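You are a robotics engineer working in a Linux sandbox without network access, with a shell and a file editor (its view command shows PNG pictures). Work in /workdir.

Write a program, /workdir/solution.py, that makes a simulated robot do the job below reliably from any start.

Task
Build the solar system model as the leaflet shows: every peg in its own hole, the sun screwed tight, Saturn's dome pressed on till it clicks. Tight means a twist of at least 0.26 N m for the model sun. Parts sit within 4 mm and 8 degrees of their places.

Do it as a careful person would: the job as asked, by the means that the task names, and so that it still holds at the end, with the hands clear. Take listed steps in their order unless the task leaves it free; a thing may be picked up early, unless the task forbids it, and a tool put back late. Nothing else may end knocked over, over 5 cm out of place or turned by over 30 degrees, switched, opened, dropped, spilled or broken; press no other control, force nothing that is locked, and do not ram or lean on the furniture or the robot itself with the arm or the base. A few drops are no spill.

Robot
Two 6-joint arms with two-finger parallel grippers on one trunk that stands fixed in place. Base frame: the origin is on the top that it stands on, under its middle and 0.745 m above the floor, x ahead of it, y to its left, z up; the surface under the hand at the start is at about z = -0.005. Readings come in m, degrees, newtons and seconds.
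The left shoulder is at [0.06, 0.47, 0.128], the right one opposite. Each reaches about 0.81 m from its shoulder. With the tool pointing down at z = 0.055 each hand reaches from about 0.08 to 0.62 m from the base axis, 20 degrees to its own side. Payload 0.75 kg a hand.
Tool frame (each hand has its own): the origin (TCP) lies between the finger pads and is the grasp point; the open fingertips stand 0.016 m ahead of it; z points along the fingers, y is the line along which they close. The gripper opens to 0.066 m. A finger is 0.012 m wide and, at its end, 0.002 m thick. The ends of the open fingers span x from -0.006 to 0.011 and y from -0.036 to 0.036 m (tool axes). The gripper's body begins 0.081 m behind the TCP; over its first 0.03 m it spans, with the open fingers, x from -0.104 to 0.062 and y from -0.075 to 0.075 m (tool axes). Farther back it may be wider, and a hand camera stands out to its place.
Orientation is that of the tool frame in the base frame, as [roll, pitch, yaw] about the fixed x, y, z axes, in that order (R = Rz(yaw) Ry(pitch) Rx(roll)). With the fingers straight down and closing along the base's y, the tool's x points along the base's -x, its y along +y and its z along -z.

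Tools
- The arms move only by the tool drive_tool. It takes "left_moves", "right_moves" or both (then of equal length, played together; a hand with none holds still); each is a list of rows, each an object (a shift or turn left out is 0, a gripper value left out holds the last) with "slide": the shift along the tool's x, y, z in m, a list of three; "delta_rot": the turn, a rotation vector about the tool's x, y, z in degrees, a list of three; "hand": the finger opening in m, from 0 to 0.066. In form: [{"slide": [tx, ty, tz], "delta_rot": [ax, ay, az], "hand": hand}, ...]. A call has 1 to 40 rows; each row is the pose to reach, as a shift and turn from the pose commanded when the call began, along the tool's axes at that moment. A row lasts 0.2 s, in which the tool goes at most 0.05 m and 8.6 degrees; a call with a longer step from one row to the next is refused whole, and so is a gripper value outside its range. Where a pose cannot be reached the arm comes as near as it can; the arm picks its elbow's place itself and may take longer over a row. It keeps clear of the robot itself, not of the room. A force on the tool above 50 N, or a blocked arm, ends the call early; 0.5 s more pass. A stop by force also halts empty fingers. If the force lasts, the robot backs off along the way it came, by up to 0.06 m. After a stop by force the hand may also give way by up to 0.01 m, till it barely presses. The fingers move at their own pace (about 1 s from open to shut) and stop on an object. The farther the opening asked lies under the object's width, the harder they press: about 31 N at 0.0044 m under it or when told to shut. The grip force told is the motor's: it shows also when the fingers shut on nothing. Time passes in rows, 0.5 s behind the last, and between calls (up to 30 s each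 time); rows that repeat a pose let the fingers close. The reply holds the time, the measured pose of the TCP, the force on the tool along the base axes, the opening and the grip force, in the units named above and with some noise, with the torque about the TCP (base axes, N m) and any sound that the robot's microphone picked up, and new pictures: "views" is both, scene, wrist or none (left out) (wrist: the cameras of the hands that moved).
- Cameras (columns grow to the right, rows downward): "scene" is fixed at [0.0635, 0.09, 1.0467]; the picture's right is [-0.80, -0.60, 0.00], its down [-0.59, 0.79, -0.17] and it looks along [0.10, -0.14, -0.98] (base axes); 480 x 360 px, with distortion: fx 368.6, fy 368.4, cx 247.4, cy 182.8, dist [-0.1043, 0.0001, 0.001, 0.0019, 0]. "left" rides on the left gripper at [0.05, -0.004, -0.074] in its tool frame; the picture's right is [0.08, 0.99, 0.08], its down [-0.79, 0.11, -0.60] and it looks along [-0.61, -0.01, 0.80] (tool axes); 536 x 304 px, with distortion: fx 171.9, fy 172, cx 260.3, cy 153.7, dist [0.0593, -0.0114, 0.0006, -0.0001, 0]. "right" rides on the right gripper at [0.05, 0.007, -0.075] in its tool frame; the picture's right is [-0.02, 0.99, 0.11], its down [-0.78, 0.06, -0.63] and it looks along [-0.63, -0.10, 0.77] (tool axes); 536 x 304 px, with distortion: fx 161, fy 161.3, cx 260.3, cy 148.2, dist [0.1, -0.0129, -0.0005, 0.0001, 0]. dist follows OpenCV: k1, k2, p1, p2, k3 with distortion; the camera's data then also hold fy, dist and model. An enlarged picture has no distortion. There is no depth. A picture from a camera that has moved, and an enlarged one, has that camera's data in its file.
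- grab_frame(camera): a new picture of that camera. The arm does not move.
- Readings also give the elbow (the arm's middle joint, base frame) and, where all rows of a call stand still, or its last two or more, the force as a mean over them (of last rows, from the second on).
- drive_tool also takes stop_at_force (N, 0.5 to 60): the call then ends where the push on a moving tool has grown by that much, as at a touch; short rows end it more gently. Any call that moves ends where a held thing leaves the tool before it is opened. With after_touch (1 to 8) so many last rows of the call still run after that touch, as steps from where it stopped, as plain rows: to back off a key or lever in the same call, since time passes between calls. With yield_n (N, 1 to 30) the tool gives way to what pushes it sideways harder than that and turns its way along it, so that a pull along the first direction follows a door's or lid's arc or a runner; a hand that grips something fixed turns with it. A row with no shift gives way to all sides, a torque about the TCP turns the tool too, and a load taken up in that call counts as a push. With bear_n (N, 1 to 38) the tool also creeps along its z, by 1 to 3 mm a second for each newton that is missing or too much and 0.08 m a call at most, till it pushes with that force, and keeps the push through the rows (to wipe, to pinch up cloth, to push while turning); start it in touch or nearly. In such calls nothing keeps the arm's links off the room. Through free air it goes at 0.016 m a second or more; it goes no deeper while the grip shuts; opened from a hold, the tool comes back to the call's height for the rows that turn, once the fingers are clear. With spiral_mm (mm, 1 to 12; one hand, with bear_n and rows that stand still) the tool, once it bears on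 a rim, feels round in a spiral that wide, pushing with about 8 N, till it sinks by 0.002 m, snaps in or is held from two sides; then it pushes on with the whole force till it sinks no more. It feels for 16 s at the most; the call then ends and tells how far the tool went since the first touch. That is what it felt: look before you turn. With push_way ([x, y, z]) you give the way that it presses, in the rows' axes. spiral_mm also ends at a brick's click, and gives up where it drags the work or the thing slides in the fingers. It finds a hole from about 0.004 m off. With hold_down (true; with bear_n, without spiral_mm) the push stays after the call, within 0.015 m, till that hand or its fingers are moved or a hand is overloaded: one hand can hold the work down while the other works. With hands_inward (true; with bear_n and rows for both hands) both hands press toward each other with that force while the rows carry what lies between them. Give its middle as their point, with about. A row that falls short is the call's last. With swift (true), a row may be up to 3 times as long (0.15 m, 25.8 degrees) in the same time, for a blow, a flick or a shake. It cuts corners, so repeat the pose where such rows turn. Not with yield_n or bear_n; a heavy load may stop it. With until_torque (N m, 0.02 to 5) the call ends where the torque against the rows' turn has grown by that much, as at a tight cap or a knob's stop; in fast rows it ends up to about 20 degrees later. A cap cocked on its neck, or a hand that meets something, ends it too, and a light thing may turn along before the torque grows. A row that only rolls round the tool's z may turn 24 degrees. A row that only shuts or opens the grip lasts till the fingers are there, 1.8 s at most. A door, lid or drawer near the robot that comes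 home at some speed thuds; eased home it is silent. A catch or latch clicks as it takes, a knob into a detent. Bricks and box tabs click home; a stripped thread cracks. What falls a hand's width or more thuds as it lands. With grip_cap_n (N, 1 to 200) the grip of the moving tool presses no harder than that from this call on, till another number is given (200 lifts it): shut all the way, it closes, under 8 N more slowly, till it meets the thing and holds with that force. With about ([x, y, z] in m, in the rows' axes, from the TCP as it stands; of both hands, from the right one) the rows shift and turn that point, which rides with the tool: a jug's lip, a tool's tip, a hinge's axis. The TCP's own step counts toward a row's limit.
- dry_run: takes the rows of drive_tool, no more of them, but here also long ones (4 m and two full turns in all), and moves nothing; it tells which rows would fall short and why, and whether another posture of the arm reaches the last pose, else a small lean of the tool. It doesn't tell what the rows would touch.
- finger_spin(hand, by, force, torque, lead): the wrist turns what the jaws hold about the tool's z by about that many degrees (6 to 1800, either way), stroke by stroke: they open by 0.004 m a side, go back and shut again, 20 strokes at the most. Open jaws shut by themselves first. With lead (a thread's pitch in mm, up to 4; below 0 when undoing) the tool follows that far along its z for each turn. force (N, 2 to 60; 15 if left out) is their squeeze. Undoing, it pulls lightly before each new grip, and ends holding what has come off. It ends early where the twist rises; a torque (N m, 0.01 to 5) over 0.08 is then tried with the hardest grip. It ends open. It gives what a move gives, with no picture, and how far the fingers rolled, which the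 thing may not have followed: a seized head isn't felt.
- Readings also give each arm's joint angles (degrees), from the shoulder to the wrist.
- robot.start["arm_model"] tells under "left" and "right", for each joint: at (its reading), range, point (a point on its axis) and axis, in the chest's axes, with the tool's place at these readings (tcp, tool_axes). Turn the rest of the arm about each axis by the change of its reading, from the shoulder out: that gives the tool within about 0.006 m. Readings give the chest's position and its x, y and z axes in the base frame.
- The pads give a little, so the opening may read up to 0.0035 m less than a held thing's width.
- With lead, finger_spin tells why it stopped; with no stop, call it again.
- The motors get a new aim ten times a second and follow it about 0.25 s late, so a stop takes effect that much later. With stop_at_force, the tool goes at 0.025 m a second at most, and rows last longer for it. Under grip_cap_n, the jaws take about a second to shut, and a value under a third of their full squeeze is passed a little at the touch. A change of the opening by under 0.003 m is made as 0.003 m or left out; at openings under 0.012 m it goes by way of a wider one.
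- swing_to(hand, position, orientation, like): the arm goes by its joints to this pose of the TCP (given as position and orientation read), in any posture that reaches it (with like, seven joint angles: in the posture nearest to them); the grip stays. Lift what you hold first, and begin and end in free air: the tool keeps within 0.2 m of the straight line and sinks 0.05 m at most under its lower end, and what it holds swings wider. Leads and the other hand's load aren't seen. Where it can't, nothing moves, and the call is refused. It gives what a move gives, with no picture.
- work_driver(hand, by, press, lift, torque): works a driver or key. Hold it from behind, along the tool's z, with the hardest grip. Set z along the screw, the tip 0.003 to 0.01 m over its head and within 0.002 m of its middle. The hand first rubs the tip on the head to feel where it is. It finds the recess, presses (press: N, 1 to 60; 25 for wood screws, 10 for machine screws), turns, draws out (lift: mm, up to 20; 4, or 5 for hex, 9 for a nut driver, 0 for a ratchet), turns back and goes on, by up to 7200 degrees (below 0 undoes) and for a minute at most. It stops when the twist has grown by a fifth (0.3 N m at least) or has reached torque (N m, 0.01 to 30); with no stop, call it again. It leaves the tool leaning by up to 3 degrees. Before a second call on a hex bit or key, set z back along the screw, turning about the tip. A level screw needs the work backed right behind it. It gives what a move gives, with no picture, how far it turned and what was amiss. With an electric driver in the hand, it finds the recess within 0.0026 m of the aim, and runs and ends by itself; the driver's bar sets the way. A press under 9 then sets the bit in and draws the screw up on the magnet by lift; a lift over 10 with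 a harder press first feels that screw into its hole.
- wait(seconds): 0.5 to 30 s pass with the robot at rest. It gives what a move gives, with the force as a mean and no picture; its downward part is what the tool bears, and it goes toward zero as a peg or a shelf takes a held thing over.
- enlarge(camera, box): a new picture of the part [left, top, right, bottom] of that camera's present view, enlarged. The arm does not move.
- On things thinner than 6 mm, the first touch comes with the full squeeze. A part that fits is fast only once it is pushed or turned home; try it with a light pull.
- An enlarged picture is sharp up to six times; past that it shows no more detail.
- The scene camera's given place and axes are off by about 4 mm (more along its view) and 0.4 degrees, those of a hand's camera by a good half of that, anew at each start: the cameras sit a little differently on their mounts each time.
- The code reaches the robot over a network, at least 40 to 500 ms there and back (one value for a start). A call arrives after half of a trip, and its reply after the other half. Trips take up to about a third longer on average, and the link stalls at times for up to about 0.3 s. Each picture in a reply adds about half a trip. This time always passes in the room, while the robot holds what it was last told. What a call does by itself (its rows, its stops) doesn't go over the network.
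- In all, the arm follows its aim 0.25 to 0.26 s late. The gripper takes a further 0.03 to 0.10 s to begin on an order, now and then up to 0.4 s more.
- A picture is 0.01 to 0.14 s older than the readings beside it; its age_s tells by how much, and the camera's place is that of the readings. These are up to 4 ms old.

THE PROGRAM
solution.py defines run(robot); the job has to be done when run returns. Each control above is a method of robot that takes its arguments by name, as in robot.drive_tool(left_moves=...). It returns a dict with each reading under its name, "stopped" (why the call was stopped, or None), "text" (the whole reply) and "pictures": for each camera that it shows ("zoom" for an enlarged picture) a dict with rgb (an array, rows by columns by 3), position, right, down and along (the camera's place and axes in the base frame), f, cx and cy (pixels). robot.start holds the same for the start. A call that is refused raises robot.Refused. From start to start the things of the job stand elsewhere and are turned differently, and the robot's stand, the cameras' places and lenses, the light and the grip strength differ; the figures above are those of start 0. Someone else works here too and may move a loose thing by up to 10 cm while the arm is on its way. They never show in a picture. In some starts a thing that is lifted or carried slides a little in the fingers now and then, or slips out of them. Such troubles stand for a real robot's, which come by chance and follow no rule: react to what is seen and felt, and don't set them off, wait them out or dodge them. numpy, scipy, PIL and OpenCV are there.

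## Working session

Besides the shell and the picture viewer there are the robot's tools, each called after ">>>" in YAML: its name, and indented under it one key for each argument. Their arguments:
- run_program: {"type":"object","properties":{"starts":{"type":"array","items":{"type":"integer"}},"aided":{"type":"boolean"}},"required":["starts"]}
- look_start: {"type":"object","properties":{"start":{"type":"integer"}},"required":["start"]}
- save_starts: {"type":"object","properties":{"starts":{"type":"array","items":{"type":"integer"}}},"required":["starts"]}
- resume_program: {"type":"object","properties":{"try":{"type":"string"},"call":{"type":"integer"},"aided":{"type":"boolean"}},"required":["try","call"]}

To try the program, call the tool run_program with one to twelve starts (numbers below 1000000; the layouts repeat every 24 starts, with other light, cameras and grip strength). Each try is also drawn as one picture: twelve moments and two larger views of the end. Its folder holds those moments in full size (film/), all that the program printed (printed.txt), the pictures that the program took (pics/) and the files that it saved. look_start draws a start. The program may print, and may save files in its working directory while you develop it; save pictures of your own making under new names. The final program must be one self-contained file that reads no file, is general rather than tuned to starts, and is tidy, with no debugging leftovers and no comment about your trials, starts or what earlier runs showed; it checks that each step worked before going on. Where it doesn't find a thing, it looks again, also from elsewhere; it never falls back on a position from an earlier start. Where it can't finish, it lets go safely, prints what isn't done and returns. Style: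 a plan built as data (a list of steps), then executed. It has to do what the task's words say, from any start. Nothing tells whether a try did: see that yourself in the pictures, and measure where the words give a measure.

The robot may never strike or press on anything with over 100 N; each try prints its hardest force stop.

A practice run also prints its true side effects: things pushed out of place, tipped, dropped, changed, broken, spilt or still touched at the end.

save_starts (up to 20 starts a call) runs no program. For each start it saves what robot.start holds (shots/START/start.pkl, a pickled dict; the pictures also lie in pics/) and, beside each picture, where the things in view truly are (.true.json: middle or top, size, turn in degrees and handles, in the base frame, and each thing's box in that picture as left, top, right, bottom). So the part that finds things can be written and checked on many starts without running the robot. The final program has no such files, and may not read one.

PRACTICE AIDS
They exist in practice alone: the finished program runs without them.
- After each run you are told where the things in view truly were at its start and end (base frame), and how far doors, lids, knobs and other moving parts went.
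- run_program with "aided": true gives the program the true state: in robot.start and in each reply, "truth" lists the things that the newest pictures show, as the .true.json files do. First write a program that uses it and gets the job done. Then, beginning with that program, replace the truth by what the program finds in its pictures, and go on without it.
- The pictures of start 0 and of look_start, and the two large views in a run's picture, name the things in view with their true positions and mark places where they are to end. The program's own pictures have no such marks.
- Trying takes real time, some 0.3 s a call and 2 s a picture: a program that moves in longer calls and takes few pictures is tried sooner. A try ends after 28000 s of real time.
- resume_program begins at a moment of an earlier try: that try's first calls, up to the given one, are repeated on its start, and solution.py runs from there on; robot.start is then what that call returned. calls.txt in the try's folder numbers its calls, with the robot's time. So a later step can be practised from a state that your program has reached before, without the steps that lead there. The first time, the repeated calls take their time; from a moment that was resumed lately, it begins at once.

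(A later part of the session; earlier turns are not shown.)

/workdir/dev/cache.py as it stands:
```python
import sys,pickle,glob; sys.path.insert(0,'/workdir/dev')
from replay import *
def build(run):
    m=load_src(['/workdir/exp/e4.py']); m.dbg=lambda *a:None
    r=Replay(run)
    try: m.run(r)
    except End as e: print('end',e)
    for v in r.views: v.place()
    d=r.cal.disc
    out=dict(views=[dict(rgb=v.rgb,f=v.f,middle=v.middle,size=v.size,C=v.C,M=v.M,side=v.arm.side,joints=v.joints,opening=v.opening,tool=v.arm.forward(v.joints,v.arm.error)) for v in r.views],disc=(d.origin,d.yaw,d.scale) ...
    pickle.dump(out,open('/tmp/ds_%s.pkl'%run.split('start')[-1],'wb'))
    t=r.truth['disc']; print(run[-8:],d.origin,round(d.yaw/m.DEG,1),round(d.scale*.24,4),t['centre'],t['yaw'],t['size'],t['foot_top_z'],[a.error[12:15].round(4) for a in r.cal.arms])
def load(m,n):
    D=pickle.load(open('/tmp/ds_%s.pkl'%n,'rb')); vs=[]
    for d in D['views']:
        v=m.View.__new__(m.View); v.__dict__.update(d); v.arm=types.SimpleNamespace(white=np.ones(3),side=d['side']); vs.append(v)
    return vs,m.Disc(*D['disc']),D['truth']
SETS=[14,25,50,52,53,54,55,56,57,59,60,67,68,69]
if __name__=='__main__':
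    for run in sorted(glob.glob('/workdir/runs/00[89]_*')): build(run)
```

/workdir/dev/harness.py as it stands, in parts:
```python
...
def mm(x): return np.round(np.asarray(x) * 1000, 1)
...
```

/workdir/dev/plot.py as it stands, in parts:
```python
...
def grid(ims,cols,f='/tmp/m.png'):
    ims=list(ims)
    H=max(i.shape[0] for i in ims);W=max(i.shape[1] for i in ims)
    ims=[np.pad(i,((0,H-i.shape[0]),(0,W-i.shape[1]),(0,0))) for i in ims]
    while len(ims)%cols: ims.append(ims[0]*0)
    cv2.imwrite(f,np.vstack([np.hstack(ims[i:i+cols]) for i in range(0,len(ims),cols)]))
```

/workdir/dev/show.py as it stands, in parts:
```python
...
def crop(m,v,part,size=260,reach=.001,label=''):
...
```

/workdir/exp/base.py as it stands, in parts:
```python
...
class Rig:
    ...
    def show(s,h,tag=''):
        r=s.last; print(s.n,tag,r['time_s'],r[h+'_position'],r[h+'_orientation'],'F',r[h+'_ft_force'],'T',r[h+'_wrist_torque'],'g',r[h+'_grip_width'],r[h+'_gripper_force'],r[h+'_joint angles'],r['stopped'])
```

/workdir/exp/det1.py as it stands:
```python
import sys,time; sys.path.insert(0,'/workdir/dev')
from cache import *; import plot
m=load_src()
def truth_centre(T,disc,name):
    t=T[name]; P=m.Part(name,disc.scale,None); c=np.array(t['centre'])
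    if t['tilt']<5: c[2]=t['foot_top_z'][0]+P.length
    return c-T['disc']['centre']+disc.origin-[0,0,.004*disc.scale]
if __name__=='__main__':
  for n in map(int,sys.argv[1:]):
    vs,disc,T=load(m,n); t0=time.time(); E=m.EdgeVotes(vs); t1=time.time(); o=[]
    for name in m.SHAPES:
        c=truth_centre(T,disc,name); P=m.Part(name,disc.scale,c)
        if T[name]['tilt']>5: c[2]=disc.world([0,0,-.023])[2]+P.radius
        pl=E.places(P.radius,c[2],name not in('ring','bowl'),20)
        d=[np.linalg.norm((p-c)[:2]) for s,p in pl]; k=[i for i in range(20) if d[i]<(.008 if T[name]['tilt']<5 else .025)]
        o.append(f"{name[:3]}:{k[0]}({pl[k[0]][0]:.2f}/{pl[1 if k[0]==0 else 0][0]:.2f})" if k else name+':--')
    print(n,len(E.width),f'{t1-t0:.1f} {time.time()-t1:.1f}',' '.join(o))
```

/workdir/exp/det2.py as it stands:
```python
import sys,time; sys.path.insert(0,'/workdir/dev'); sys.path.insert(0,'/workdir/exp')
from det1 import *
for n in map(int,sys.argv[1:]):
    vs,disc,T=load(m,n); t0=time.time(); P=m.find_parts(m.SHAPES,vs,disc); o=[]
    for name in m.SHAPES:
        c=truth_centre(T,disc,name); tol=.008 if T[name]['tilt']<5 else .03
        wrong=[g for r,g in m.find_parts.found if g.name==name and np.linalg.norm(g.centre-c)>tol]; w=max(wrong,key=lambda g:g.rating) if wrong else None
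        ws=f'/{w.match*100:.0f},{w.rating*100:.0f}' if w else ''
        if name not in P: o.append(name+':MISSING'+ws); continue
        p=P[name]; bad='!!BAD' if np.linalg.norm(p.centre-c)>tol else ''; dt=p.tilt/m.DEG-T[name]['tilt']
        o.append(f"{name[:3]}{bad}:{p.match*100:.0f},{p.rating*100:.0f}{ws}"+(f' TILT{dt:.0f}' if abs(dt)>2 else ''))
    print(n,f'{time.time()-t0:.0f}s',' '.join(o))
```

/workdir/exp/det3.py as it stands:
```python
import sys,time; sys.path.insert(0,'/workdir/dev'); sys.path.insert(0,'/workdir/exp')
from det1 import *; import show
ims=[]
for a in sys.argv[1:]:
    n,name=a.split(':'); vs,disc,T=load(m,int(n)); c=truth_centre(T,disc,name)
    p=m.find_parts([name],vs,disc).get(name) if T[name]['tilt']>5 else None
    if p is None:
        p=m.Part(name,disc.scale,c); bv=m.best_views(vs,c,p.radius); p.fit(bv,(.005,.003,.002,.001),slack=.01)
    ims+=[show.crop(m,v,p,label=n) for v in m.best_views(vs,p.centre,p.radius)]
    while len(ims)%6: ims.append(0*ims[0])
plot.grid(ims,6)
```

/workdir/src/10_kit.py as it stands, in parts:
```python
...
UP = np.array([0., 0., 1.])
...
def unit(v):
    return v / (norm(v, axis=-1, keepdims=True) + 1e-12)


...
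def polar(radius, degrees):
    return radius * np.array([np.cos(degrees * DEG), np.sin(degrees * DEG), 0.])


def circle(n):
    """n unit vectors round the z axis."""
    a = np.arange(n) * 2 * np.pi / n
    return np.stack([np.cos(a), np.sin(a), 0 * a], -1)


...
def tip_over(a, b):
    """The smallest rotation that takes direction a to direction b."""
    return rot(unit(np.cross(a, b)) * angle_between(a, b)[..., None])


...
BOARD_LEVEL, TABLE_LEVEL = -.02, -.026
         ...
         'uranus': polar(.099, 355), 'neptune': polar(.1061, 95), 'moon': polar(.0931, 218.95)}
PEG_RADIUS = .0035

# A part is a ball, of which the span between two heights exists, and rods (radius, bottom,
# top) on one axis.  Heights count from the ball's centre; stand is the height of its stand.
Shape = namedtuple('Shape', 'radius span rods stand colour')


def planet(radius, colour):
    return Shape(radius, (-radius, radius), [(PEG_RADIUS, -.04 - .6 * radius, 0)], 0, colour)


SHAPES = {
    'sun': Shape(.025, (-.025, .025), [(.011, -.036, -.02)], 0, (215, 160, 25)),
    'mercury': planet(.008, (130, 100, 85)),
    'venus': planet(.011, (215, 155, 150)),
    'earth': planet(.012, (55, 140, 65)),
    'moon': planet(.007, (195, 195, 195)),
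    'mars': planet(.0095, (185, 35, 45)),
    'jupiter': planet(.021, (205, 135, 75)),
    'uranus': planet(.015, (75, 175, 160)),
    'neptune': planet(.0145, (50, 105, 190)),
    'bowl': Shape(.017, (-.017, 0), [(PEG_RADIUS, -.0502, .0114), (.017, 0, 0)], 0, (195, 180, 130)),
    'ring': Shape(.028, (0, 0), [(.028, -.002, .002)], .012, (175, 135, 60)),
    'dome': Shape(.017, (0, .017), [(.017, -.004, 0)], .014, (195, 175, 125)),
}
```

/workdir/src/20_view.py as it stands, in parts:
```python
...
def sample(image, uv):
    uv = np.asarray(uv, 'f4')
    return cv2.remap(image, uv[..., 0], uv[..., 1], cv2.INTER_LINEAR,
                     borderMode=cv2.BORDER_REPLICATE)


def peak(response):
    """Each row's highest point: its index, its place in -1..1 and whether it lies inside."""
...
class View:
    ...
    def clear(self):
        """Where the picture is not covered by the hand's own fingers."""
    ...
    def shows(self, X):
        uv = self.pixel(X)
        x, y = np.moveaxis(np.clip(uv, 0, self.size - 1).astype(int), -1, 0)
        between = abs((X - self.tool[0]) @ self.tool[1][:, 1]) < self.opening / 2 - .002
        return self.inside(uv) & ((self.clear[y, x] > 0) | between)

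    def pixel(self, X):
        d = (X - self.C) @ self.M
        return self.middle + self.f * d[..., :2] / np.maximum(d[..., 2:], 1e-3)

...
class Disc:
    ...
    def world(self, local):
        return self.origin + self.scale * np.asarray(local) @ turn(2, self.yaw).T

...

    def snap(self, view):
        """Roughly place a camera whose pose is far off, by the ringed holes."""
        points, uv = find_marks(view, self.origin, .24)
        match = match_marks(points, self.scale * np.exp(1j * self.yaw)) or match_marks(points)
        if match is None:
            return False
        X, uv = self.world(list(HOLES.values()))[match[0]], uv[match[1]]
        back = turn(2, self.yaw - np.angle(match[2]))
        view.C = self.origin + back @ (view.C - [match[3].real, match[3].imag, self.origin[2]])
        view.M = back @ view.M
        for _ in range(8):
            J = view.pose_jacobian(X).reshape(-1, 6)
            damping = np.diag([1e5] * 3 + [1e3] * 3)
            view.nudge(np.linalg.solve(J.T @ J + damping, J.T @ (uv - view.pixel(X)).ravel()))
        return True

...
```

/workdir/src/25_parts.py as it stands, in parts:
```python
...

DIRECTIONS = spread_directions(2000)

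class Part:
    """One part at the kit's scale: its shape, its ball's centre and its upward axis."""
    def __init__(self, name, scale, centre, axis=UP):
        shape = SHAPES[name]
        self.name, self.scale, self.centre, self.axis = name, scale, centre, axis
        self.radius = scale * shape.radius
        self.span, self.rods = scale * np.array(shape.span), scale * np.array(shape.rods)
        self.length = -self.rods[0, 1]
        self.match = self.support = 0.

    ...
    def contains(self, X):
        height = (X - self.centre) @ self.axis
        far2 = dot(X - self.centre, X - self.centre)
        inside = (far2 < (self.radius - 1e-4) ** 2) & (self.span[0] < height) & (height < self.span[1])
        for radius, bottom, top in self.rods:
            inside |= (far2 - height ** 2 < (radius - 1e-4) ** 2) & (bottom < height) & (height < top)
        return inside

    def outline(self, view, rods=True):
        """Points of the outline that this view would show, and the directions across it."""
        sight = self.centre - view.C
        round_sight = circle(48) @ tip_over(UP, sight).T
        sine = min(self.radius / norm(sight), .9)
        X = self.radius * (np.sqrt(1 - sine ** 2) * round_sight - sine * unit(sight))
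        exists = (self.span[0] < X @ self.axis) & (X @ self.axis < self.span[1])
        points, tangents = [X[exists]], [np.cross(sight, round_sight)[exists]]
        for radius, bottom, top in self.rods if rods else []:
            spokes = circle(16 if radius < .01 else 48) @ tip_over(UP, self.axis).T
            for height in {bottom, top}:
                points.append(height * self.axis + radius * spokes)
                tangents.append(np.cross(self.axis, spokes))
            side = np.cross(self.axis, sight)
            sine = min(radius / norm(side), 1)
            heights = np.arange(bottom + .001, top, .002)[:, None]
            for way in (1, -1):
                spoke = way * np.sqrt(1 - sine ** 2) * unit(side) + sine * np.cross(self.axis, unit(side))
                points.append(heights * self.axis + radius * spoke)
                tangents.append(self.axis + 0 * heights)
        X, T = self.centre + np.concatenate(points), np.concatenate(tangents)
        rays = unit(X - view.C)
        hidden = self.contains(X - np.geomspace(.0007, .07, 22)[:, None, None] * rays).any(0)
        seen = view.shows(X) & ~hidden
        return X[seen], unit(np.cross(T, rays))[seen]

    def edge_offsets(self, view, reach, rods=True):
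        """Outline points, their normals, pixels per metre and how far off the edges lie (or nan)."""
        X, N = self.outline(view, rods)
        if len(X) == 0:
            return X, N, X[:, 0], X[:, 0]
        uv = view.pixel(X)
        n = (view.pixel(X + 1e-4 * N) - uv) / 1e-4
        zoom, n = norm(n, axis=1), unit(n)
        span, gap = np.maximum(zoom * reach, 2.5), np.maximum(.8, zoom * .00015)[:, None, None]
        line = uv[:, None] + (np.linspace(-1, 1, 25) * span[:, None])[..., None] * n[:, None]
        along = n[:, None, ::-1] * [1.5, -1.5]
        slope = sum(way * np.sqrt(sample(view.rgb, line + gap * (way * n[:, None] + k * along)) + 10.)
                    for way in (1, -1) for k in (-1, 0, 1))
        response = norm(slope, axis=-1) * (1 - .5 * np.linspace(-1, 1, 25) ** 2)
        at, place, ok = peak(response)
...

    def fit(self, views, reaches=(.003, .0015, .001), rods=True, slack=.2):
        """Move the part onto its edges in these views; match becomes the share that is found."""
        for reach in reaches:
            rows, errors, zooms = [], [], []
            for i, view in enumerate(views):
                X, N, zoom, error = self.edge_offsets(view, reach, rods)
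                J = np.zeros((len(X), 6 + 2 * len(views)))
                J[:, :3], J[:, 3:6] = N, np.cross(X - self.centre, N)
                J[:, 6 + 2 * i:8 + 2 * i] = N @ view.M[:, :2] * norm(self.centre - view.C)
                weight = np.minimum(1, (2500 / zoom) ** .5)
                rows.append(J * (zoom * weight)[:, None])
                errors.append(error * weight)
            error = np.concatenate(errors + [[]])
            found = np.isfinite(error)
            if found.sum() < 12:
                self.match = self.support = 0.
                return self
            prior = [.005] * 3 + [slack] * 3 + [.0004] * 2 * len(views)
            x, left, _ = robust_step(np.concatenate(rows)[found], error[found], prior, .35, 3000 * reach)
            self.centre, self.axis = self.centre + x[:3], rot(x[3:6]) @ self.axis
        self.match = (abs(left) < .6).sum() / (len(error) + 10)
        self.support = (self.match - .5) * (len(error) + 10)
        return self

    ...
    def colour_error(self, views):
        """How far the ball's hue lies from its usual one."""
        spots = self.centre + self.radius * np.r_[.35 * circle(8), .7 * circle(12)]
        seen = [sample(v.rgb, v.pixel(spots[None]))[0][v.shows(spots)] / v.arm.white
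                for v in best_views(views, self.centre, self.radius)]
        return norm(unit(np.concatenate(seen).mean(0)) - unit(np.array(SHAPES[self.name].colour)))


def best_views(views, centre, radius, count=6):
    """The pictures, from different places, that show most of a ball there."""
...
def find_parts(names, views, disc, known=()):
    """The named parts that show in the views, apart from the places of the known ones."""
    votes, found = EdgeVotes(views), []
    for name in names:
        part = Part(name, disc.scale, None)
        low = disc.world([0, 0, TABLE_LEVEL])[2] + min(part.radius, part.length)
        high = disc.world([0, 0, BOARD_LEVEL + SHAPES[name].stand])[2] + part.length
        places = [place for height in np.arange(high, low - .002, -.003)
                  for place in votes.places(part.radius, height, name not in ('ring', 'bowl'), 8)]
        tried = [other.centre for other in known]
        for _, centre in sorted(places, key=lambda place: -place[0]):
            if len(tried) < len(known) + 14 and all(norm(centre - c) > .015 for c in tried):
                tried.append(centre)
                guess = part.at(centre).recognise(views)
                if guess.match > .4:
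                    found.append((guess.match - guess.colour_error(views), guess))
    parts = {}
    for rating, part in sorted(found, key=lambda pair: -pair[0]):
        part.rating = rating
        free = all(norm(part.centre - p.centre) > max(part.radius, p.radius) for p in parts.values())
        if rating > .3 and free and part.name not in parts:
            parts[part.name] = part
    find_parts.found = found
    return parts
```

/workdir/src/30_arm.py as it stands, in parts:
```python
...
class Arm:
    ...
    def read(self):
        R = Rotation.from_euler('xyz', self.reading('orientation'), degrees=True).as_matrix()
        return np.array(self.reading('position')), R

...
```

```bash
cd /workdir && python3 - <<'E'
import re
p='src/10_kit.py'; s=open(p).read()
s=s[:s.index("PEG_RADIUS = ")]+'''
# A part is a ball, of which the span between two heights exists, and rods (radius, bottom,
# top) on one axis.  Heights count from the ball's centre.  Prints are circles (radius, height,
# step) where the surface turns brighter (1) or darker (-1) toward the outside.
Shape = namedtuple('Shape', 'radius span rods colour prints', defaults=[()])


def peg(radius):
    end = -.04 - .6 * radius
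    return [(.00355, end + .001, 0), (.0025, end, 0)]


def planet(radius, colour):
    return Shape(radius, (-radius, radius), peg(radius), colour)


SHAPES = {
    'sun': Shape(.025, (-.025, .025), [(.012, -.036, 0)], (215, 160, 25)),
    'mercury': planet(.008, (130, 100, 85)),
    'venus': planet(.011, (215, 155, 150)),
    'earth': planet(.012, (55, 140, 65)),
    'moon': planet(.007, (195, 195, 195)),
    'mars': planet(.0095, (185, 35, 45)),
    'jupiter': planet(.021, (205, 135, 75)),
    'uranus': planet(.015, (75, 175, 160)),
    'neptune': planet(.0145, (50, 105, 190)),
    'bowl': Shape(.017, (-.017, 0), peg(.017) + [(.017, 0, 0), (.004, 0, .0101), (.003, 0, .0111)],
                  (195, 180, 130)),
    'ring': Shape(.028, (0, 0), [(.028, -.002, .002)], (175, 135, 60),
                  [(r, .002, (-1) ** i) for i, r in enumerate([.01925, .02075, .02405, .02555])]),
    'dome': Shape(.017, (0, .017), [(.017, -.004, 0)], (195, 175, 125),
                  [(*polar(.017, a)[:2], (-1) ** i) for i, a in enumerate([43, 48, 56, 61, 67, 72])]),
}
'''
open(p,'w').write(s)
p='src/25_parts.py'; s=open(p).read()
s=s.replace('''        self.length = -self.rods[0, 1]
''','''        self.prints = [(scale * r, scale * height, step) for r, height, step in shape.prints]
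        self.length, self.top = -self.rods[:, 1].min(), max(self.span[1], self.rods[:, 2].max())
''')
a=s.index("    def outline("); b=s.index("    def fit(")
s=s[:a]+'''    def outline(self, view, rods=True):
        """The edges that this view would show: points, the directions across them, and steps."""
        sight = self.centre - view.C
        round_sight = circle(48) @ tip_over(UP, sight).T
        sine = min(self.radius / norm(sight), .9)
        X = self.radius * (np.sqrt(1 - sine ** 2) * round_sight - sine * unit(sight))
        exists = (self.span[0] < X @ self.axis) & (X @ self.axis < self.span[1])
        lines = [(X[exists], np.cross(sight, round_sight)[exists], 0)]
        circles = list(self.prints)
        for radius, bottom, top in self.rods if rods else []:
            circles += [(radius, height, 0) for height in {bottom, top or bottom}]
            side = np.cross(self.axis, sight)
            sine = min(radius / norm(side), 1)
            heights = np.arange(bottom + .001, top, .002)[:, None]
            for way in (1, -1):
                spoke = way * np.sqrt(1 - sine ** 2) * unit(side) + sine * np.cross(self.axis, unit(side))
                lines.append((heights * self.axis + radius * spoke, self.axis + 0 * heights, 0))
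        spokes = circle(48) @ tip_over(UP, self.axis).T
        for radius, height, step in circles:
            some = spokes[::3 if radius < .01 else 1]
            lines.append((height * self.axis + radius * some, np.cross(some, self.axis), step))
        X, T, steps = (np.concatenate(column) for column in
                       zip(*[(self.centre + X, T, np.full(len(X), step)) for X, T, step in lines]))
        rays = unit(X - view.C)
        hidden = self.contains(X - np.geomspace(.0007, .07, 22)[:, None, None] * rays).any(0)
        seen = view.shows(X) & ~hidden
        return X[seen], unit(np.cross(T, rays))[seen], steps[seen]

    def edge_offsets(self, view, reach, rods=True):
        """Outline points, their normals, pixels per metre and how far off the edges lie (or nan)."""
        X, N, steps = self.outline(view, rods)
        if len(X) == 0:
            return X, N, X[:, 0], X[:, 0]
        uv = view.pixel(X)
        n = (view.pixel(X + 1e-4 * N) - uv) / 1e-4
        zoom, n = norm(n, axis=1), unit(n)
        span, gap = np.maximum(zoom * reach, 2.5), np.maximum(.8, zoom * .00015)[:, None, None]
        line = uv[:, None] + (np.linspace(-1, 1, 25) * span[:, None])[..., None] * n[:, None]
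        along = n[:, None, ::-1] * [1.5, -1.5]
        slope = sum(way * np.sqrt(sample(view.rgb, line + gap * (way * n[:, None] + k * along)) + 10.)
                    for way in (1, -1) for k in (-1, 0, 1))
        response = np.where(steps[:, None] == 0, norm(slope, axis=-1),
                            np.maximum(0, .6 * steps[:, None] * slope.sum(-1)))
        response *= 1 - .5 * np.linspace(-1, 1, 25) ** 2
        at, place, ok = peak(response)
        ok &= response[at] > .5 + 2 * np.percentile(response, 15, axis=1)
        return X, N, zoom, np.where(ok, place * span, np.nan)

'''+s[b:]
s=s.replace("high = disc.world([0, 0, BOARD_LEVEL + SHAPES[name].stand])[2] + part.length","high = disc.origin[2] + max(part.length - .018, min(part.radius, part.length))")
open(p,'w').write(s)
p='src/20_view.py'; s=open(p).read()
s=s.replace('''    def snap(self, view):''','''    def white(self, view):
        """The colour of the white lettering in this picture."""
        X = self.world(np.arange(.04, .11, .0007)[:, None, None] * circle(600))
        seen = sample(view.rgb, view.pixel(X))[view.shows(X)].astype(float)
        light = seen.min(1)
        return np.median(seen[light >= np.percentile(light, 97)], axis=0)

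    def snap(self, view):''')
open(p,'w').write(s)
E
cat > exp/col.py <<'E'
import sys,time; sys.path.insert(0,'/workdir/dev'); sys.path.insert(0,'/workdir/exp')
from det1 import *
res={n:[] for n in m.SHAPES}
for n in SETS:
    vs,disc,T=load(m,n); W={}
    for side in('left','right'):
        dv=[v for v in vs if v.arm.side==side and v.shows(disc.world(.08*m.circle(20))).mean()>.7]
        w=np.array([m.unit(disc.white(v)) for v in dv]); W[side]=np.median(w,0)
    print(n,W,w.std(0))
    for name in m.SHAPES:
        if T[name]['tilt']>5: continue
        p=m.Part(name,disc.scale,truth_centre(T,disc,name)); bv=m.best_views(vs,p.centre,p.radius); p.fit(bv,(.004,.002,.001))
        spots=p.centre+p.radius*np.r_[.35*m.circle(8),.7*m.circle(12)]
        c=np.concatenate([m.sample(v.rgb,v.pixel(spots[None]))[0][v.shows(spots)]/W[v.arm.side] for v in bv])
        res[name].append([*m.unit(np.median(m.unit(c),0)),p.match,p.tilt/m.DEG])
for k,r in res.items():
    r=np.array(r); mu=r[:,:3].mean(0); print(k,mu.round(2),(np.linalg.norm(r[:,:3]-mu,axis=1)*100).round().astype(int),(r[:,3]*100).astype(int),r[:,4].max().round(1))
E
python3 exp/col.py
```

```text
14 {'left': array([0.5732, 0.5857, 0.573 ]), 'right': array([0.5818, 0.5802, 0.57  ])} [0.001  0.0007 0.0003]
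25 {'left': array([0.5641, 0.6108, 0.5557]), 'right': array([0.5643, 0.6055, 0.5643])} [0.0067 0.0044 0.0112]
50 {'left': array([0.6075, 0.5793, 0.5441]), 'right': array([0.5978, 0.5784, 0.5551])} [0. 0. 0.]
52 {'left': array([0.5948, 0.5636, 0.5732]), 'right': array([0.5971, 0.5621, 0.5722])} [0.0059 0.0039 0.01  ]
53 {'left': array([0.5891, 0.5686, 0.5741]), 'right': array([0.5823, 0.5763, 0.5733])} [0. 0. 0.]
54 {'left': array([0.6087, 0.5796, 0.5418]), 'right': array([0.5794, 0.5809, 0.5717])} [0.0011 0.0003 0.0008]
55 {'left': array([0.5874, 0.5798, 0.5646]), 'right': array([0.5866, 0.5821, 0.5626])} [0.0155 0.0003 0.0165]
56 {'left': array([0.5986, 0.5581, 0.5747]), 'right': array([0.6174, 0.5537, 0.5585])} [0.0126 0.0038 0.0102]
57 {'left': array([0.597 , 0.5755, 0.559 ]), 'right': array([0.6161, 0.5646, 0.5507])} [0.0046 0.0017 0.0064]
59 {'left': array([0.588 , 0.5942, 0.5488]), 'right': array([0.5893, 0.5948, 0.5467])} [0.0003 0.0014 0.0011]
60 {'left': array([0.5653, 0.5904, 0.5761]), 'right': array([0.5963, 0.5772, 0.5579])} [0.0003 0.0012 0.0009]
67 {'left': array([0.5901, 0.5798, 0.5597]), 'right': array([0.6116, 0.5891, 0.5281])} [0.0031 0.0001 0.0035]
68 {'left': array([0.5788, 0.5836, 0.5695]), 'right': array([0.5817, 0.5855, 0.5646])} [0.0019 0.0019 0.0001]
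69 {'left': array([0.5918, 0.5825, 0.5569]), 'right': array([0.5913, 0.585 , 0.5551])} [0.0008 0.0007 0.0016]
sun [0.78 0.61 0.13] [12  4 12  4  3] [75 74 85 77 63] 1.3
mercury [0.73 0.56 0.4 ] [ 3  4 10  2  7  2  2  8  4  2  6  0  2  4] [72 67 82 79 80 78 74 85 81 74 72 76 73 67] 0.6
venus [0.69 0.54 0.48] [4 6 1 5 2 2 6 3 2 0 1] [71 83 81 83 76 78 86 65 78 81 81] 0.4
earth [0.39 0.79 0.46] [ 7 12  8  8  3 10  3  1  3  3  8  4 14  4] [65 57 72 70 68 61 69 77 63 69 52 64 76 57] 1.0
moon [0.59 0.59 0.55] [0 1 3 0 2 1 0 4 1 3 1 1 1] [84 71 87 83 75 85 79 85 82 80 80 85 72] 0.5
mars [0.91 0.32 0.25] [12 13  5 13  7  7 12 10  7 10  1  4  7] [56 64 56 62 61 71 75 56 65 57 61 70 50] 0.9
jupiter [0.78 0.54 0.31] [5 8 8 4 8 3 3 9 4 4 5 1 2 7] [66 48 55 61 53 64 69 76 64 66 62 64 68 67] 0.8
uranus [0.36 0.68 0.63] [6 3 5 2 3 4 3 2 6 3 5 1 1 4] [75 79 79 74 86 76 67 79 56 71 66 76 80 82] 0.7
neptune [0.31 0.47 0.83] [5 3 8 2 5 4 3 3 4 3 6 1 1 5] [65 63 84 75 70 77 72 74 58 77 61 74 78 58] 0.8
bowl [0.66 0.61 0.44] [2 2 5 2 4 2 2 5 2 1 6 0 1 3] [74 69 64 79 74 72 70 78 67 72 74 77 73 63] 0.9
ring [0.72 0.6  0.35] [ 3  4 11  4  8  4  5  6  4  2  6  3  1  3] [29 49 37 48 43 55 47 42 42 41 34 50 21 30] 4.1
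dome [0.68 0.61 0.41] [2 3 8 3 5 2 2 6 2 2 5 0 1 3] [76 75 74 72 74 77 80 76 81 80 77 77 77 78] 0.3
```

```bash
cd /workdir && python3 exp/det3.py 14:ring 68:ring 55:ring 25:jupiter 69:mars
```

```text
(no output)
```

View /tmp/m.png

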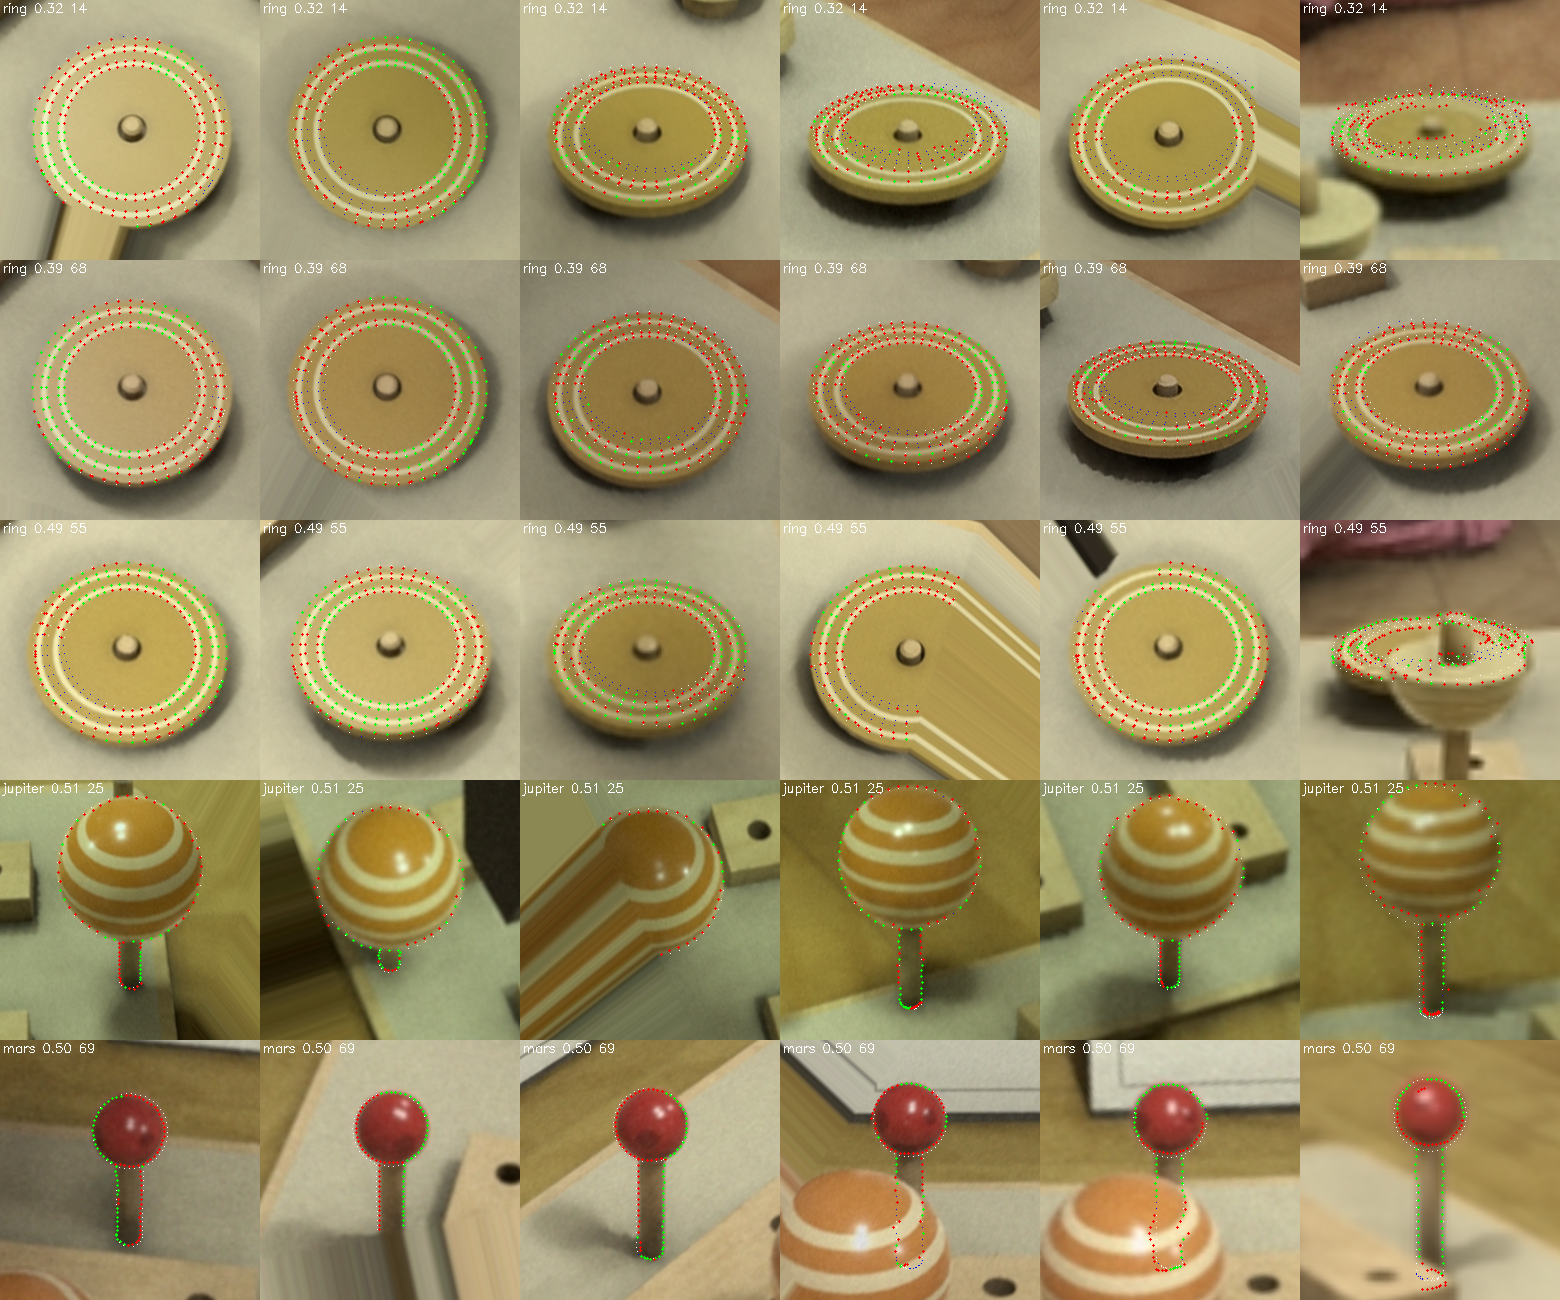

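```bash
cd /workdir && cat > exp/sh4.py <<'E'
import sys,time; sys.path.insert(0,'/workdir/dev'); sys.path.insert(0,'/workdir/exp')
from det1 import *
rr=np.arange(.016,.031,.0001)
for n in SETS:
    vs,disc,T=load(m,n); s=disc.scale; c0=truth_centre(T,disc,'ring'); c0[2]=disc.world([0,0,-.006])[2]; o=[]
    for v in m.best_views(vs,c0,.028)[:2]:
        def prof(c): return m.sample(v.rgb,v.pixel(c+s*rr[:,None,None]*m.circle(60))).astype(float).mean(2).mean(1)
        c=c0
        for st in (.001,.0003,.0001):
            c=max((c+[i*st,j*st,0] for i in range(-4,5) for j in range(-4,5)),key=lambda c:np.sum(np.diff(prof(c))**2))
        d=np.convolve(np.diff(prof(c)),[1,2,1],'same'); o.append([round(float(rr[i]*1000+.05)*np.sign(d[i]).item(),2) for i in range(3,len(d)-3) if abs(d[i])>6 and abs(d[i])==abs(d[i-3:i+4]).max()])
    print(n,round(s,3),T['ring']['size'],np.array(T['ring']['foot_top_z'])-T['disc']['foot_top_z'][0],o)
E
python3 exp/sh4.py
```

```text
14 0.973 [0.055, 0.055, 0.004] [0.012 0.016] [[20.05, -21.75, 25.05, -26.75], [20.05, -21.75, 25.05, -26.75]]
25 0.921 [0.052, 0.052, 0.004] [0.011 0.015] [[20.05, -21.75, 25.15, -26.75], [20.05, -21.75, 25.05, -26.75]]
50 0.994 [0.056, 0.056, 0.004] [0.012 0.016] [[20.05, -21.75, 25.15, -26.75, -29.35], [20.05, -21.65, 25.05, -26.75]]
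52 0.957 [0.054, 0.054, 0.004] [0.011 0.015] [[20.15, -21.75, 25.15, -26.75, -29.35], [20.05, -21.85, 25.05, -26.85]]
53 0.938 [0.053, 0.053, 0.004] [0.011 0.015] [[19.95, -21.65, 25.05, -26.75, -29.35], [19.95, -21.75, 25.05, -26.75, -29.45]]
54 0.971 [0.054, 0.054, 0.004] [0.012 0.016] [[19.95, -21.65, 25.05, -26.75], [19.95, -21.65, 25.05, -26.75]]
55 0.99 [0.056, 0.056, 0.004] [0.012 0.016] [[20.05, -21.75, 25.05, -26.75], [20.05, -21.75, 25.05, -26.75, -29.45]]
56 0.958 [0.054, 0.054, 0.004] [0.011 0.015] [[20.15, -21.75, 25.15, -26.75, -29.25], [20.05, -21.65, 25.15, -26.75, -29.35]]
57 0.954 [0.053, 0.053, 0.004] [0.011 0.015] [[20.05, -21.65, 25.05, -26.75, -29.15], [20.05, -21.65, 25.15, -26.75, -29.25]]
59 0.966 [0.054, 0.054, 0.004] [0.012 0.016] [[20.05, -21.75, 25.15, -26.75], [20.05, -21.75, 25.15, -26.75]]
60 0.959 [0.054, 0.054, 0.004] [0.011 0.015] [[20.05, -21.65, 25.15, -26.75, -29.25], [20.05, -21.75, 25.15, -26.75]]
67 0.961 [0.054, 0.054, 0.004] [0.011 0.015] [[20.05, -21.75, 25.05, -26.75], [19.95, -21.75, 25.05, -26.75]]
68 0.926 [0.052, 0.052, 0.004] [0.011 0.015] [[20.05, -21.65, 25.05, -26.75, -29.35], [19.95, -21.65, 25.05, -26.65]]
69 0.997 [0.056, 0.056, 0.004] [0.012 0.016] [[20.05, -21.75, 25.05, -26.75], [20.05, -21.75, 25.05, -26.85]]
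```

```bash
cd /workdir && grep -n "closed\|lifted" runs/015_start59/dbg.txt | cut -c1-150; python3 - <<'E'
p='src/10_kit.py'; s=open(p).read()
s=s[:s.index("SHAPES = ")]+'''SHAPES = {
    'sun': Shape(.025, (-.025, .025), [(.012, -.036, 0)], (.78, .61, .13)),
    'mercury': planet(.008, (.73, .56, .40)),
    'venus': planet(.011, (.69, .54, .48)),
    'earth': planet(.012, (.39, .79, .46)),
    'moon': planet(.007, (.59, .59, .55)),
    'mars': planet(.0095, (.91, .32, .25)),
    'jupiter': planet(.021, (.78, .54, .31)),
    'uranus': planet(.015, (.36, .68, .63)),
    'neptune': planet(.0145, (.31, .47, .83)),
    'bowl': Shape(.017, (-.017, 0), peg(.017) + [(.017, 0, 0), (.004, 0, .0101), (.003, 0, .0111)],
                  (.66, .61, .44)),
    'ring': Shape(.0293, (0, 0), [(.0293, -.002, .002)], (.72, .60, .35),
                  [(r, .002, (-1) ** i) for i, r in enumerate([.0201, .0217, .0251, .0267])]),
    'dome': Shape(.017, (0, .017), [(.017, -.004, 0)], (.68, .61, .41),
                  [(*polar(.017, a)[:2], (-1) ** i) for i, a in enumerate([43, 48, 56, 61, 67, 72])]),
}
'''
open(p,'w').write(s)
p='src/20_view.py'; s=open(p).read()
a=s.index("    def white("); b=s.index("    def snap(")
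open(p,'w').write(s[:a]+s[b:])
p='src/25_parts.py'; s=open(p).read()
s=s.replace("[0][v.shows(spots)] / v.arm.white","[0][v.shows(spots)] + 1.")
s=s.replace("return norm(unit(np.concatenate(seen).mean(0)) - unit(np.array(SHAPES[self.name].colour)))","return norm(np.median(unit(np.concatenate(seen)), axis=0) - SHAPES[self.name].colour)")
open(p,'w').write(s)
E
(python3 exp/det2.py 14 25 50 52 53 54 55 > /tmp/a.txt & python3 exp/det2.py 56 57 59 60 67 68 69 > /tmp/b.txt; wait; cat /tmp/a.txt /tmp/b.txt)
```

```text
31:[196 z163 136s w20] closed F [1.2, 0.6, 3.6] Tz 0.06 grip 0.03 roll -15.6 
32:[197 z163 139s w23] lifted F [-0.2, -0.5, -3.9] Tz 0.0 grip 0.03 roll -16.1 
51:[223 z173 167s w55] closed F [0.0, -1.6, 1.5] Tz -0.07 grip 0.0535 roll -21.5 
52:[224 z173 169s w59] lifted F [-0.6, -0.8, -3.7] Tz 0.04 grip 0.0535 roll -21.3 
71:[250 z183 195s w92] closed F [0.6, 0.5, 2.2] Tz -0.06 grip 0.0313 roll -29.8 
72:[251 z183 198s w97] lifted F [-0.6, -0.3, -4.2] Tz -0.02 grip 0.0313 roll -29.8 
14 14s sun:64,59 TILT-12 mer:73,69/42,37 ven:71,67/69,30 ear:61,56/41,7 moo:85,84/47,5 mars:MISSING/43,27 jup:67,61 ura:76,71/42,4 nep:66,61/83,59 bow:74,72 rin:83,79 dom:77,75
25 14s sun:58,50 mer!!BAD:54,46/54,46 ven:73,64/70,31 earth:MISSING/45,16 moo:72,67/42,-3 mar:63,49/43,26 jup:58,49/43,28 ura:80,79 nep:63,61/77,47 bow:70,64 rin:80,73 dom:76,69
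50 13s sun:76,63 mercury:MISSING/41,24 ven:84,73 ear:73,64 moo:87,80/42,20 mar:70,55/42,9 jup:56,46 ura:80,78/45,-4 nep:85,81/75,45 bow:63,54 rin:84,71 dom:75,64
52 14s sun:75,70 mer:79,75/44,35 ven:81,78/40,31 ear:71,64 moo:83,80/46,-1 mar:58,51/42,6 jup:59,53 ura:75,73 nep:75,73/86,55 bow:79,75 rin:71,65 dom:72,67
53 13s sun:71,59 mer:81,74/55,32 ven:83,79/42,36 ear:70,66 moon:MISSING/50,16 mar:64,51/41,-1 jup:55,47 ura:87,83 nep:69,65/69,36 bow:75,71 rin:70,63 dome:MISSING
54 12s sun:74,69 mer:80,75/44,36 ven:76,71 ear:43,33 moo:86,82/44,19 mar:41,34/40,5 jup:64,60 ura:76,70 nep:77,74/67,31 bow:72,68 rin:80,75 dom:78,75
55 14s sun:66,63 TILT6 mer:75,72/58,38 ven:79,75/41,26 ear:70,68/41,8 moo:80,78/49,8 mar:72,65/47,14 jup:70,66/44,34 ura:67,65 nep:72,68/73,45 bow:70,69 rin:83,80 dom:41,39 TILT3
56 15s sun:86,75 mer:84,77/53,31 ven:87,83/40,36 ear:78,72 moo:85,81 mar:76,65/43,32 jup:76,69 ura:79,75 nep:75,72/75,45 bow:78,73 rin:92,87 dom:77,72
57 14s sun:66,57 mer:81,76/40,27 ven:66,62 ear:64,57 moo!!BAD:41,35/41,35 TILT-81 mars:MISSING/40,-9 jup:66,59 ura:56,48 nep:59,53/79,43 bow:68,63 rin:70,66 dom:82,77
59 13s sun:78,75 mer:75,71/42,37 ven:77,73/44,7 ear:70,68/41,8 moo:84,80/43,1 mar:66,58/58,19 jup:67,63 ura:72,70 nep:78,73/65,35 bow:74,70 rin:84,79 dom:81,78
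60 12s sun:57,47 TILT-4 mer:72,65/43,30 ven:61,53/60,14 TILT3 ear:42,33/42,-2 moo:79,74/44,22 mar!!BAD:44,31/44,31 jup:62,57 ura:66,62/43,-3 nep:64,58/76,45 bow:74,66 rin:85,76 dom:78,71
67 14s sun:64,61 TILT17 mer:77,74/44,38 ven:81,79 ear:66,58 moo:81,79/45,26 mar:62,61/51,14 jup:64,60/43,37 ura:77,74/40,-3 nep:75,71/73,40 bow:77,72 rin:80,79 dom:78,74
68 13s sun:63,60 mer:74,73/49,39 ven:81,80/67,31 ear:77,64 moo:85,85/43,29 mar:70,67/45,14 jup:68,66 ura:81,79 nep:78,76/72,42 bow:74,74 rin:76,74 dom:77,77
69 13s sun:76,69 mer:68,66/45,37 ven:69,68/42,32 ear:43,38/43,9 moo:72,70/50,31 mars:MISSING/41,24 jup:68,63 ura:79,73 nep:58,51/75,42 bow:64,64 rin:79,78 dom:79,78
```

```bash
cd /workdir && cat > exp/det4.py <<'E'
import sys,time; sys.path.insert(0,'/workdir/dev'); sys.path.insert(0,'/workdir/exp')
from det1 import *; import show
ims=[]; rec=m.Part.recognise; L=[]
def r2(self,views):
    c=self.centre; g=rec(self,views); L.append((c,self.match,g)); return g
m.Part.recognise=r2
for a in sys.argv[1:]:
    n,name=a.split(':'); vs,disc,T=load(m,int(n)); c=truth_centre(T,disc,name); L.clear()
    m.find_parts([name],vs,disc); tol=.012 if T[name]['tilt']<5 else .03
    near=[(i,m.mm(x-c),round(b,2),round(g.match,2),m.mm(g.centre-c)) for i,(x,b,g) in enumerate(L) if np.linalg.norm(x-c)<tol]; print(a,T[name]['tilt'],near)
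    p=L[near[0][0]][2] if near else m.Part(name,disc.scale,c)
    ims+=[show.crop(m,v,p,size=200,label=n) for v in m.best_views(vs,p.centre,p.radius)]
    while len(ims)%6: ims.append(0*ims[0])
plot.grid(ims,6)
E
python3 exp/det4.py 14:mars 25:earth 50:mercury 53:moon 53:dome 57:moon 60:mars 69:mars
```

```text
14:mars 0 [(0, array([ 3.3, -0.5, -2.1]), np.float64(0.38), np.float64(0.38), array([ 3.2, -0.7, -1.4]))]
25:earth 0 [(0, array([ 2.1, -1.3, -0.3]), np.float64(0.36), np.float64(0.36), array([ 1.1, -1.1, -0.9]))]
50:mercury 0 []
53:moon 0 []
53:dome 0 [(0, array([ 1.6,  0.6, -3.2]), np.float64(0.33), np.float64(0.33), array([ 1. , -1.1, -2.4]))]
57:moon 81 []
60:mars 0 [(1, array([ 2.4, -2.2, -2.2]), np.float64(0.26), np.float64(0.26), array([ 1.8, -0.9, -1. ]))]
69:mars 0 [(0, array([-1.1, -0.4, -1. ]), np.float64(0.29), np.float64(0.29), array([-0.9, -0.4, -0.6]))]
```

View /tmp/m.png

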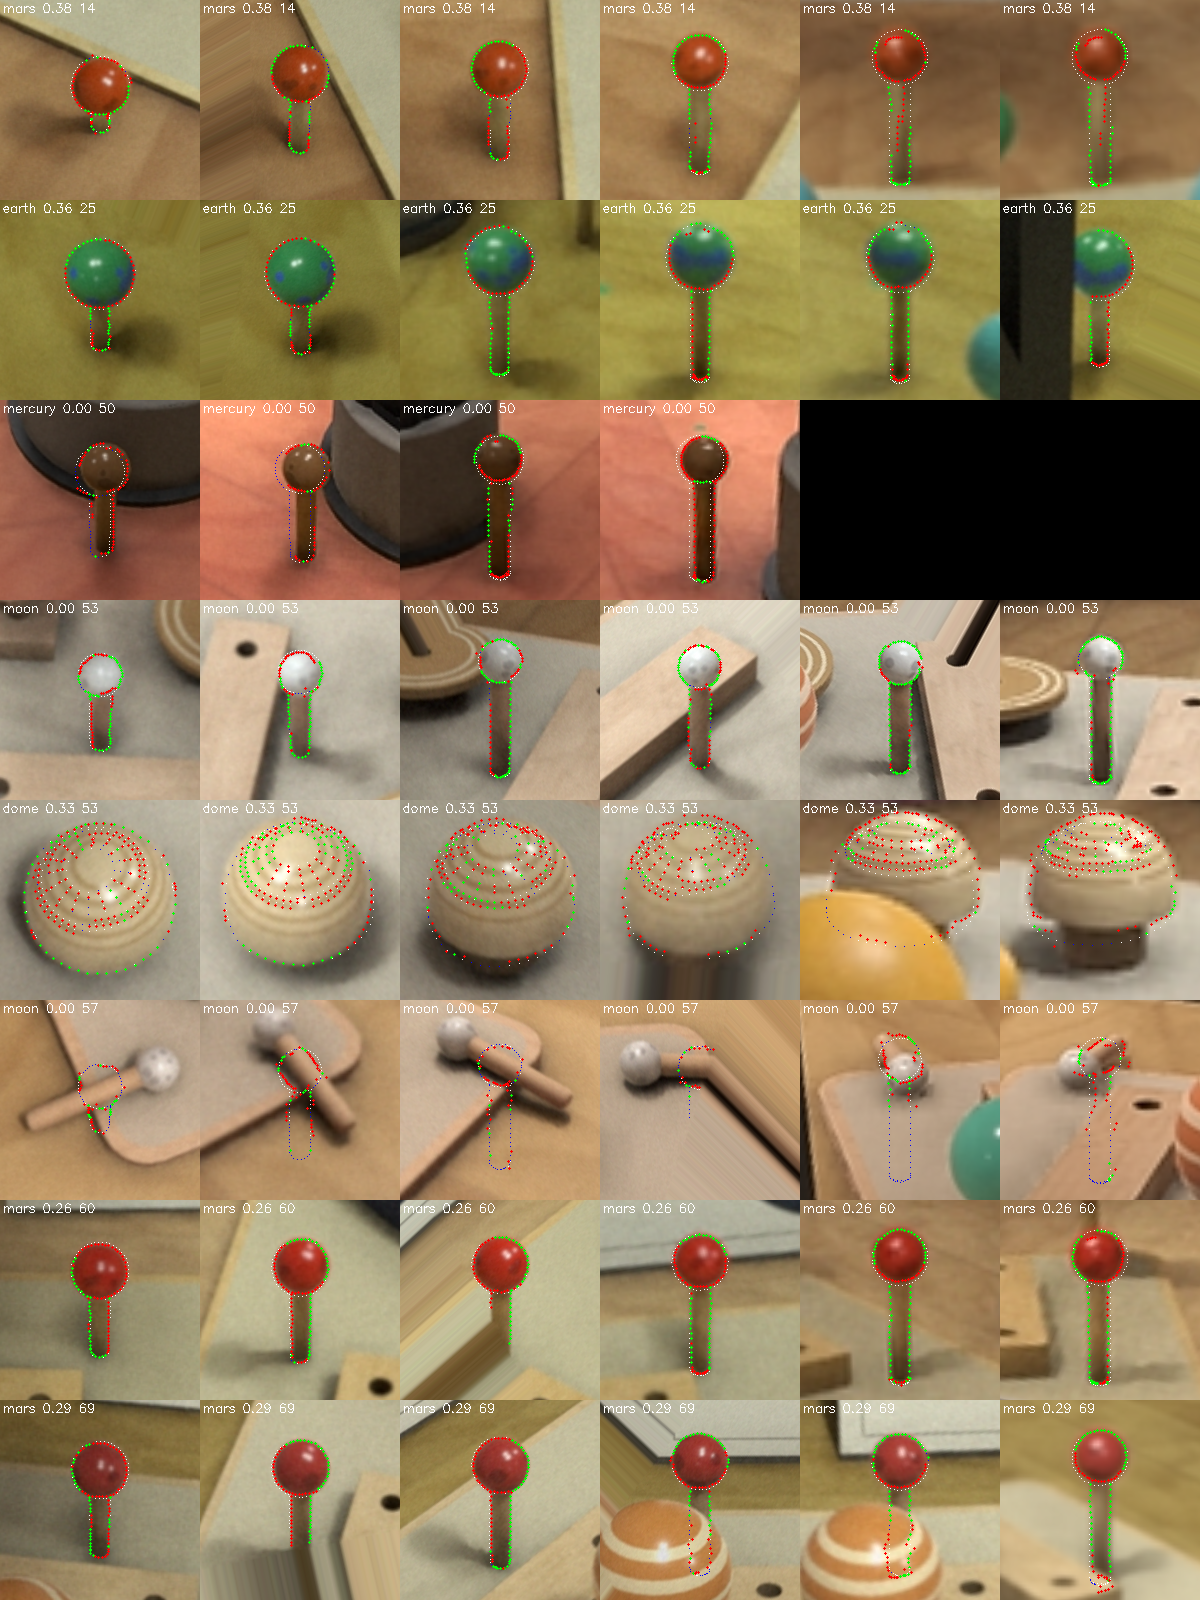

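```bash
cd /workdir && python3 - <<'E'
p='src/25_parts.py'; s=open(p).read()
s=s.replace('''        slope = sum(way * np.sqrt(sample(view.rgb, line + gap * (way * n[:, None] + k * along)) + 10.)
                    for way in (1, -1) for k in (-1, 0, 1))
''','''        a, b = (sum((sample(view.rgb, line + gap * (way * n[:, None] + k * along)) + 10.) ** GAMMA
                    for k in (-1, 0, 1)) / 3 for way in (1, -1))
        slope = (a - b) * 1.5 / GAMMA / a.mean(1, keepdims=True) ** (1 - .5 / GAMMA)
''')
s=s.replace("DIRECTIONS = spread","GAMMA = 2.2\nDIRECTIONS = spread")
s=s.replace("circles = list(self.prints)","circles = list(self.prints) if rods else []")
open(p,'w').write(s)
E
cat > exp/gam.py <<'E'
import sys,time; sys.path.insert(0,'/workdir/dev'); sys.path.insert(0,'/workdir/exp')
from det1 import *
G=(.5,1,1.6,2.3,3); res={(n,g):[] for n in m.SHAPES for g in G}
for n in SETS[::2]:
    vs,disc,T=load(m,n)
    for name in m.SHAPES:
        if T[name]['tilt']>5: continue
        for g in G:
            m.GAMMA=g
            p=m.Part(name,disc.scale,truth_centre(T,disc,name)); bv=m.best_views(vs,p.centre,p.radius); p.fit(bv,(.004,.002,.001))
            e=[np.nanmean(p.edge_offsets(v,.001,name=='ring')[3]) for v in bv[:4]]
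            res[name,g].append([p.match,np.nanmedian(e)])
for k in m.SHAPES: print(k,' | '.join('%.2f %+.2f'%tuple(np.mean(res[k,g],0)) for g in G))
E
python3 exp/gam.py 2>&1 | tail -13
```

```text
sun 0.69 -0.29 | 0.77 -0.25 | 0.79 -0.18 | 0.80 -0.09 | 0.80 -0.03
mercury 0.77 -0.47 | 0.81 -0.41 | 0.83 -0.36 | 0.85 -0.30 | 0.84 -0.25
venus 0.77 -0.18 | 0.78 -0.17 | 0.78 -0.18 | 0.79 -0.19 | 0.78 -0.21
earth 0.67 -0.63 | 0.74 -0.55 | 0.79 -0.47 | 0.82 -0.39 | 0.83 -0.33
moon 0.82 -0.16 | 0.84 -0.18 | 0.84 -0.21 | 0.85 -0.25 | 0.83 -0.30
mars 0.62 -0.65 | 0.70 -0.55 | 0.77 -0.45 | 0.79 -0.34 | 0.80 -0.27
jupiter 0.63 -0.53 | 0.65 -0.52 | 0.66 -0.52 | 0.67 -0.49 | 0.67 -0.48
uranus 0.73 -0.40 | 0.78 -0.35 | 0.82 -0.30 | 0.85 -0.25 | 0.86 -0.20
neptune 0.70 -0.40 | 0.75 -0.34 | 0.80 -0.30 | 0.83 -0.24 | 0.85 -0.21
bowl 0.71 -0.49 | 0.73 -0.50 | 0.73 -0.52 | 0.73 -0.56 | 0.73 -0.58
ring 0.79 -0.20 | 0.80 -0.21 | 0.80 -0.21 | 0.80 -0.22 | 0.80 -0.23
dome 0.77 -0.35 | 0.78 -0.32 | 0.77 -0.30 | 0.77 -0.29 | 0.77 -0.27
```

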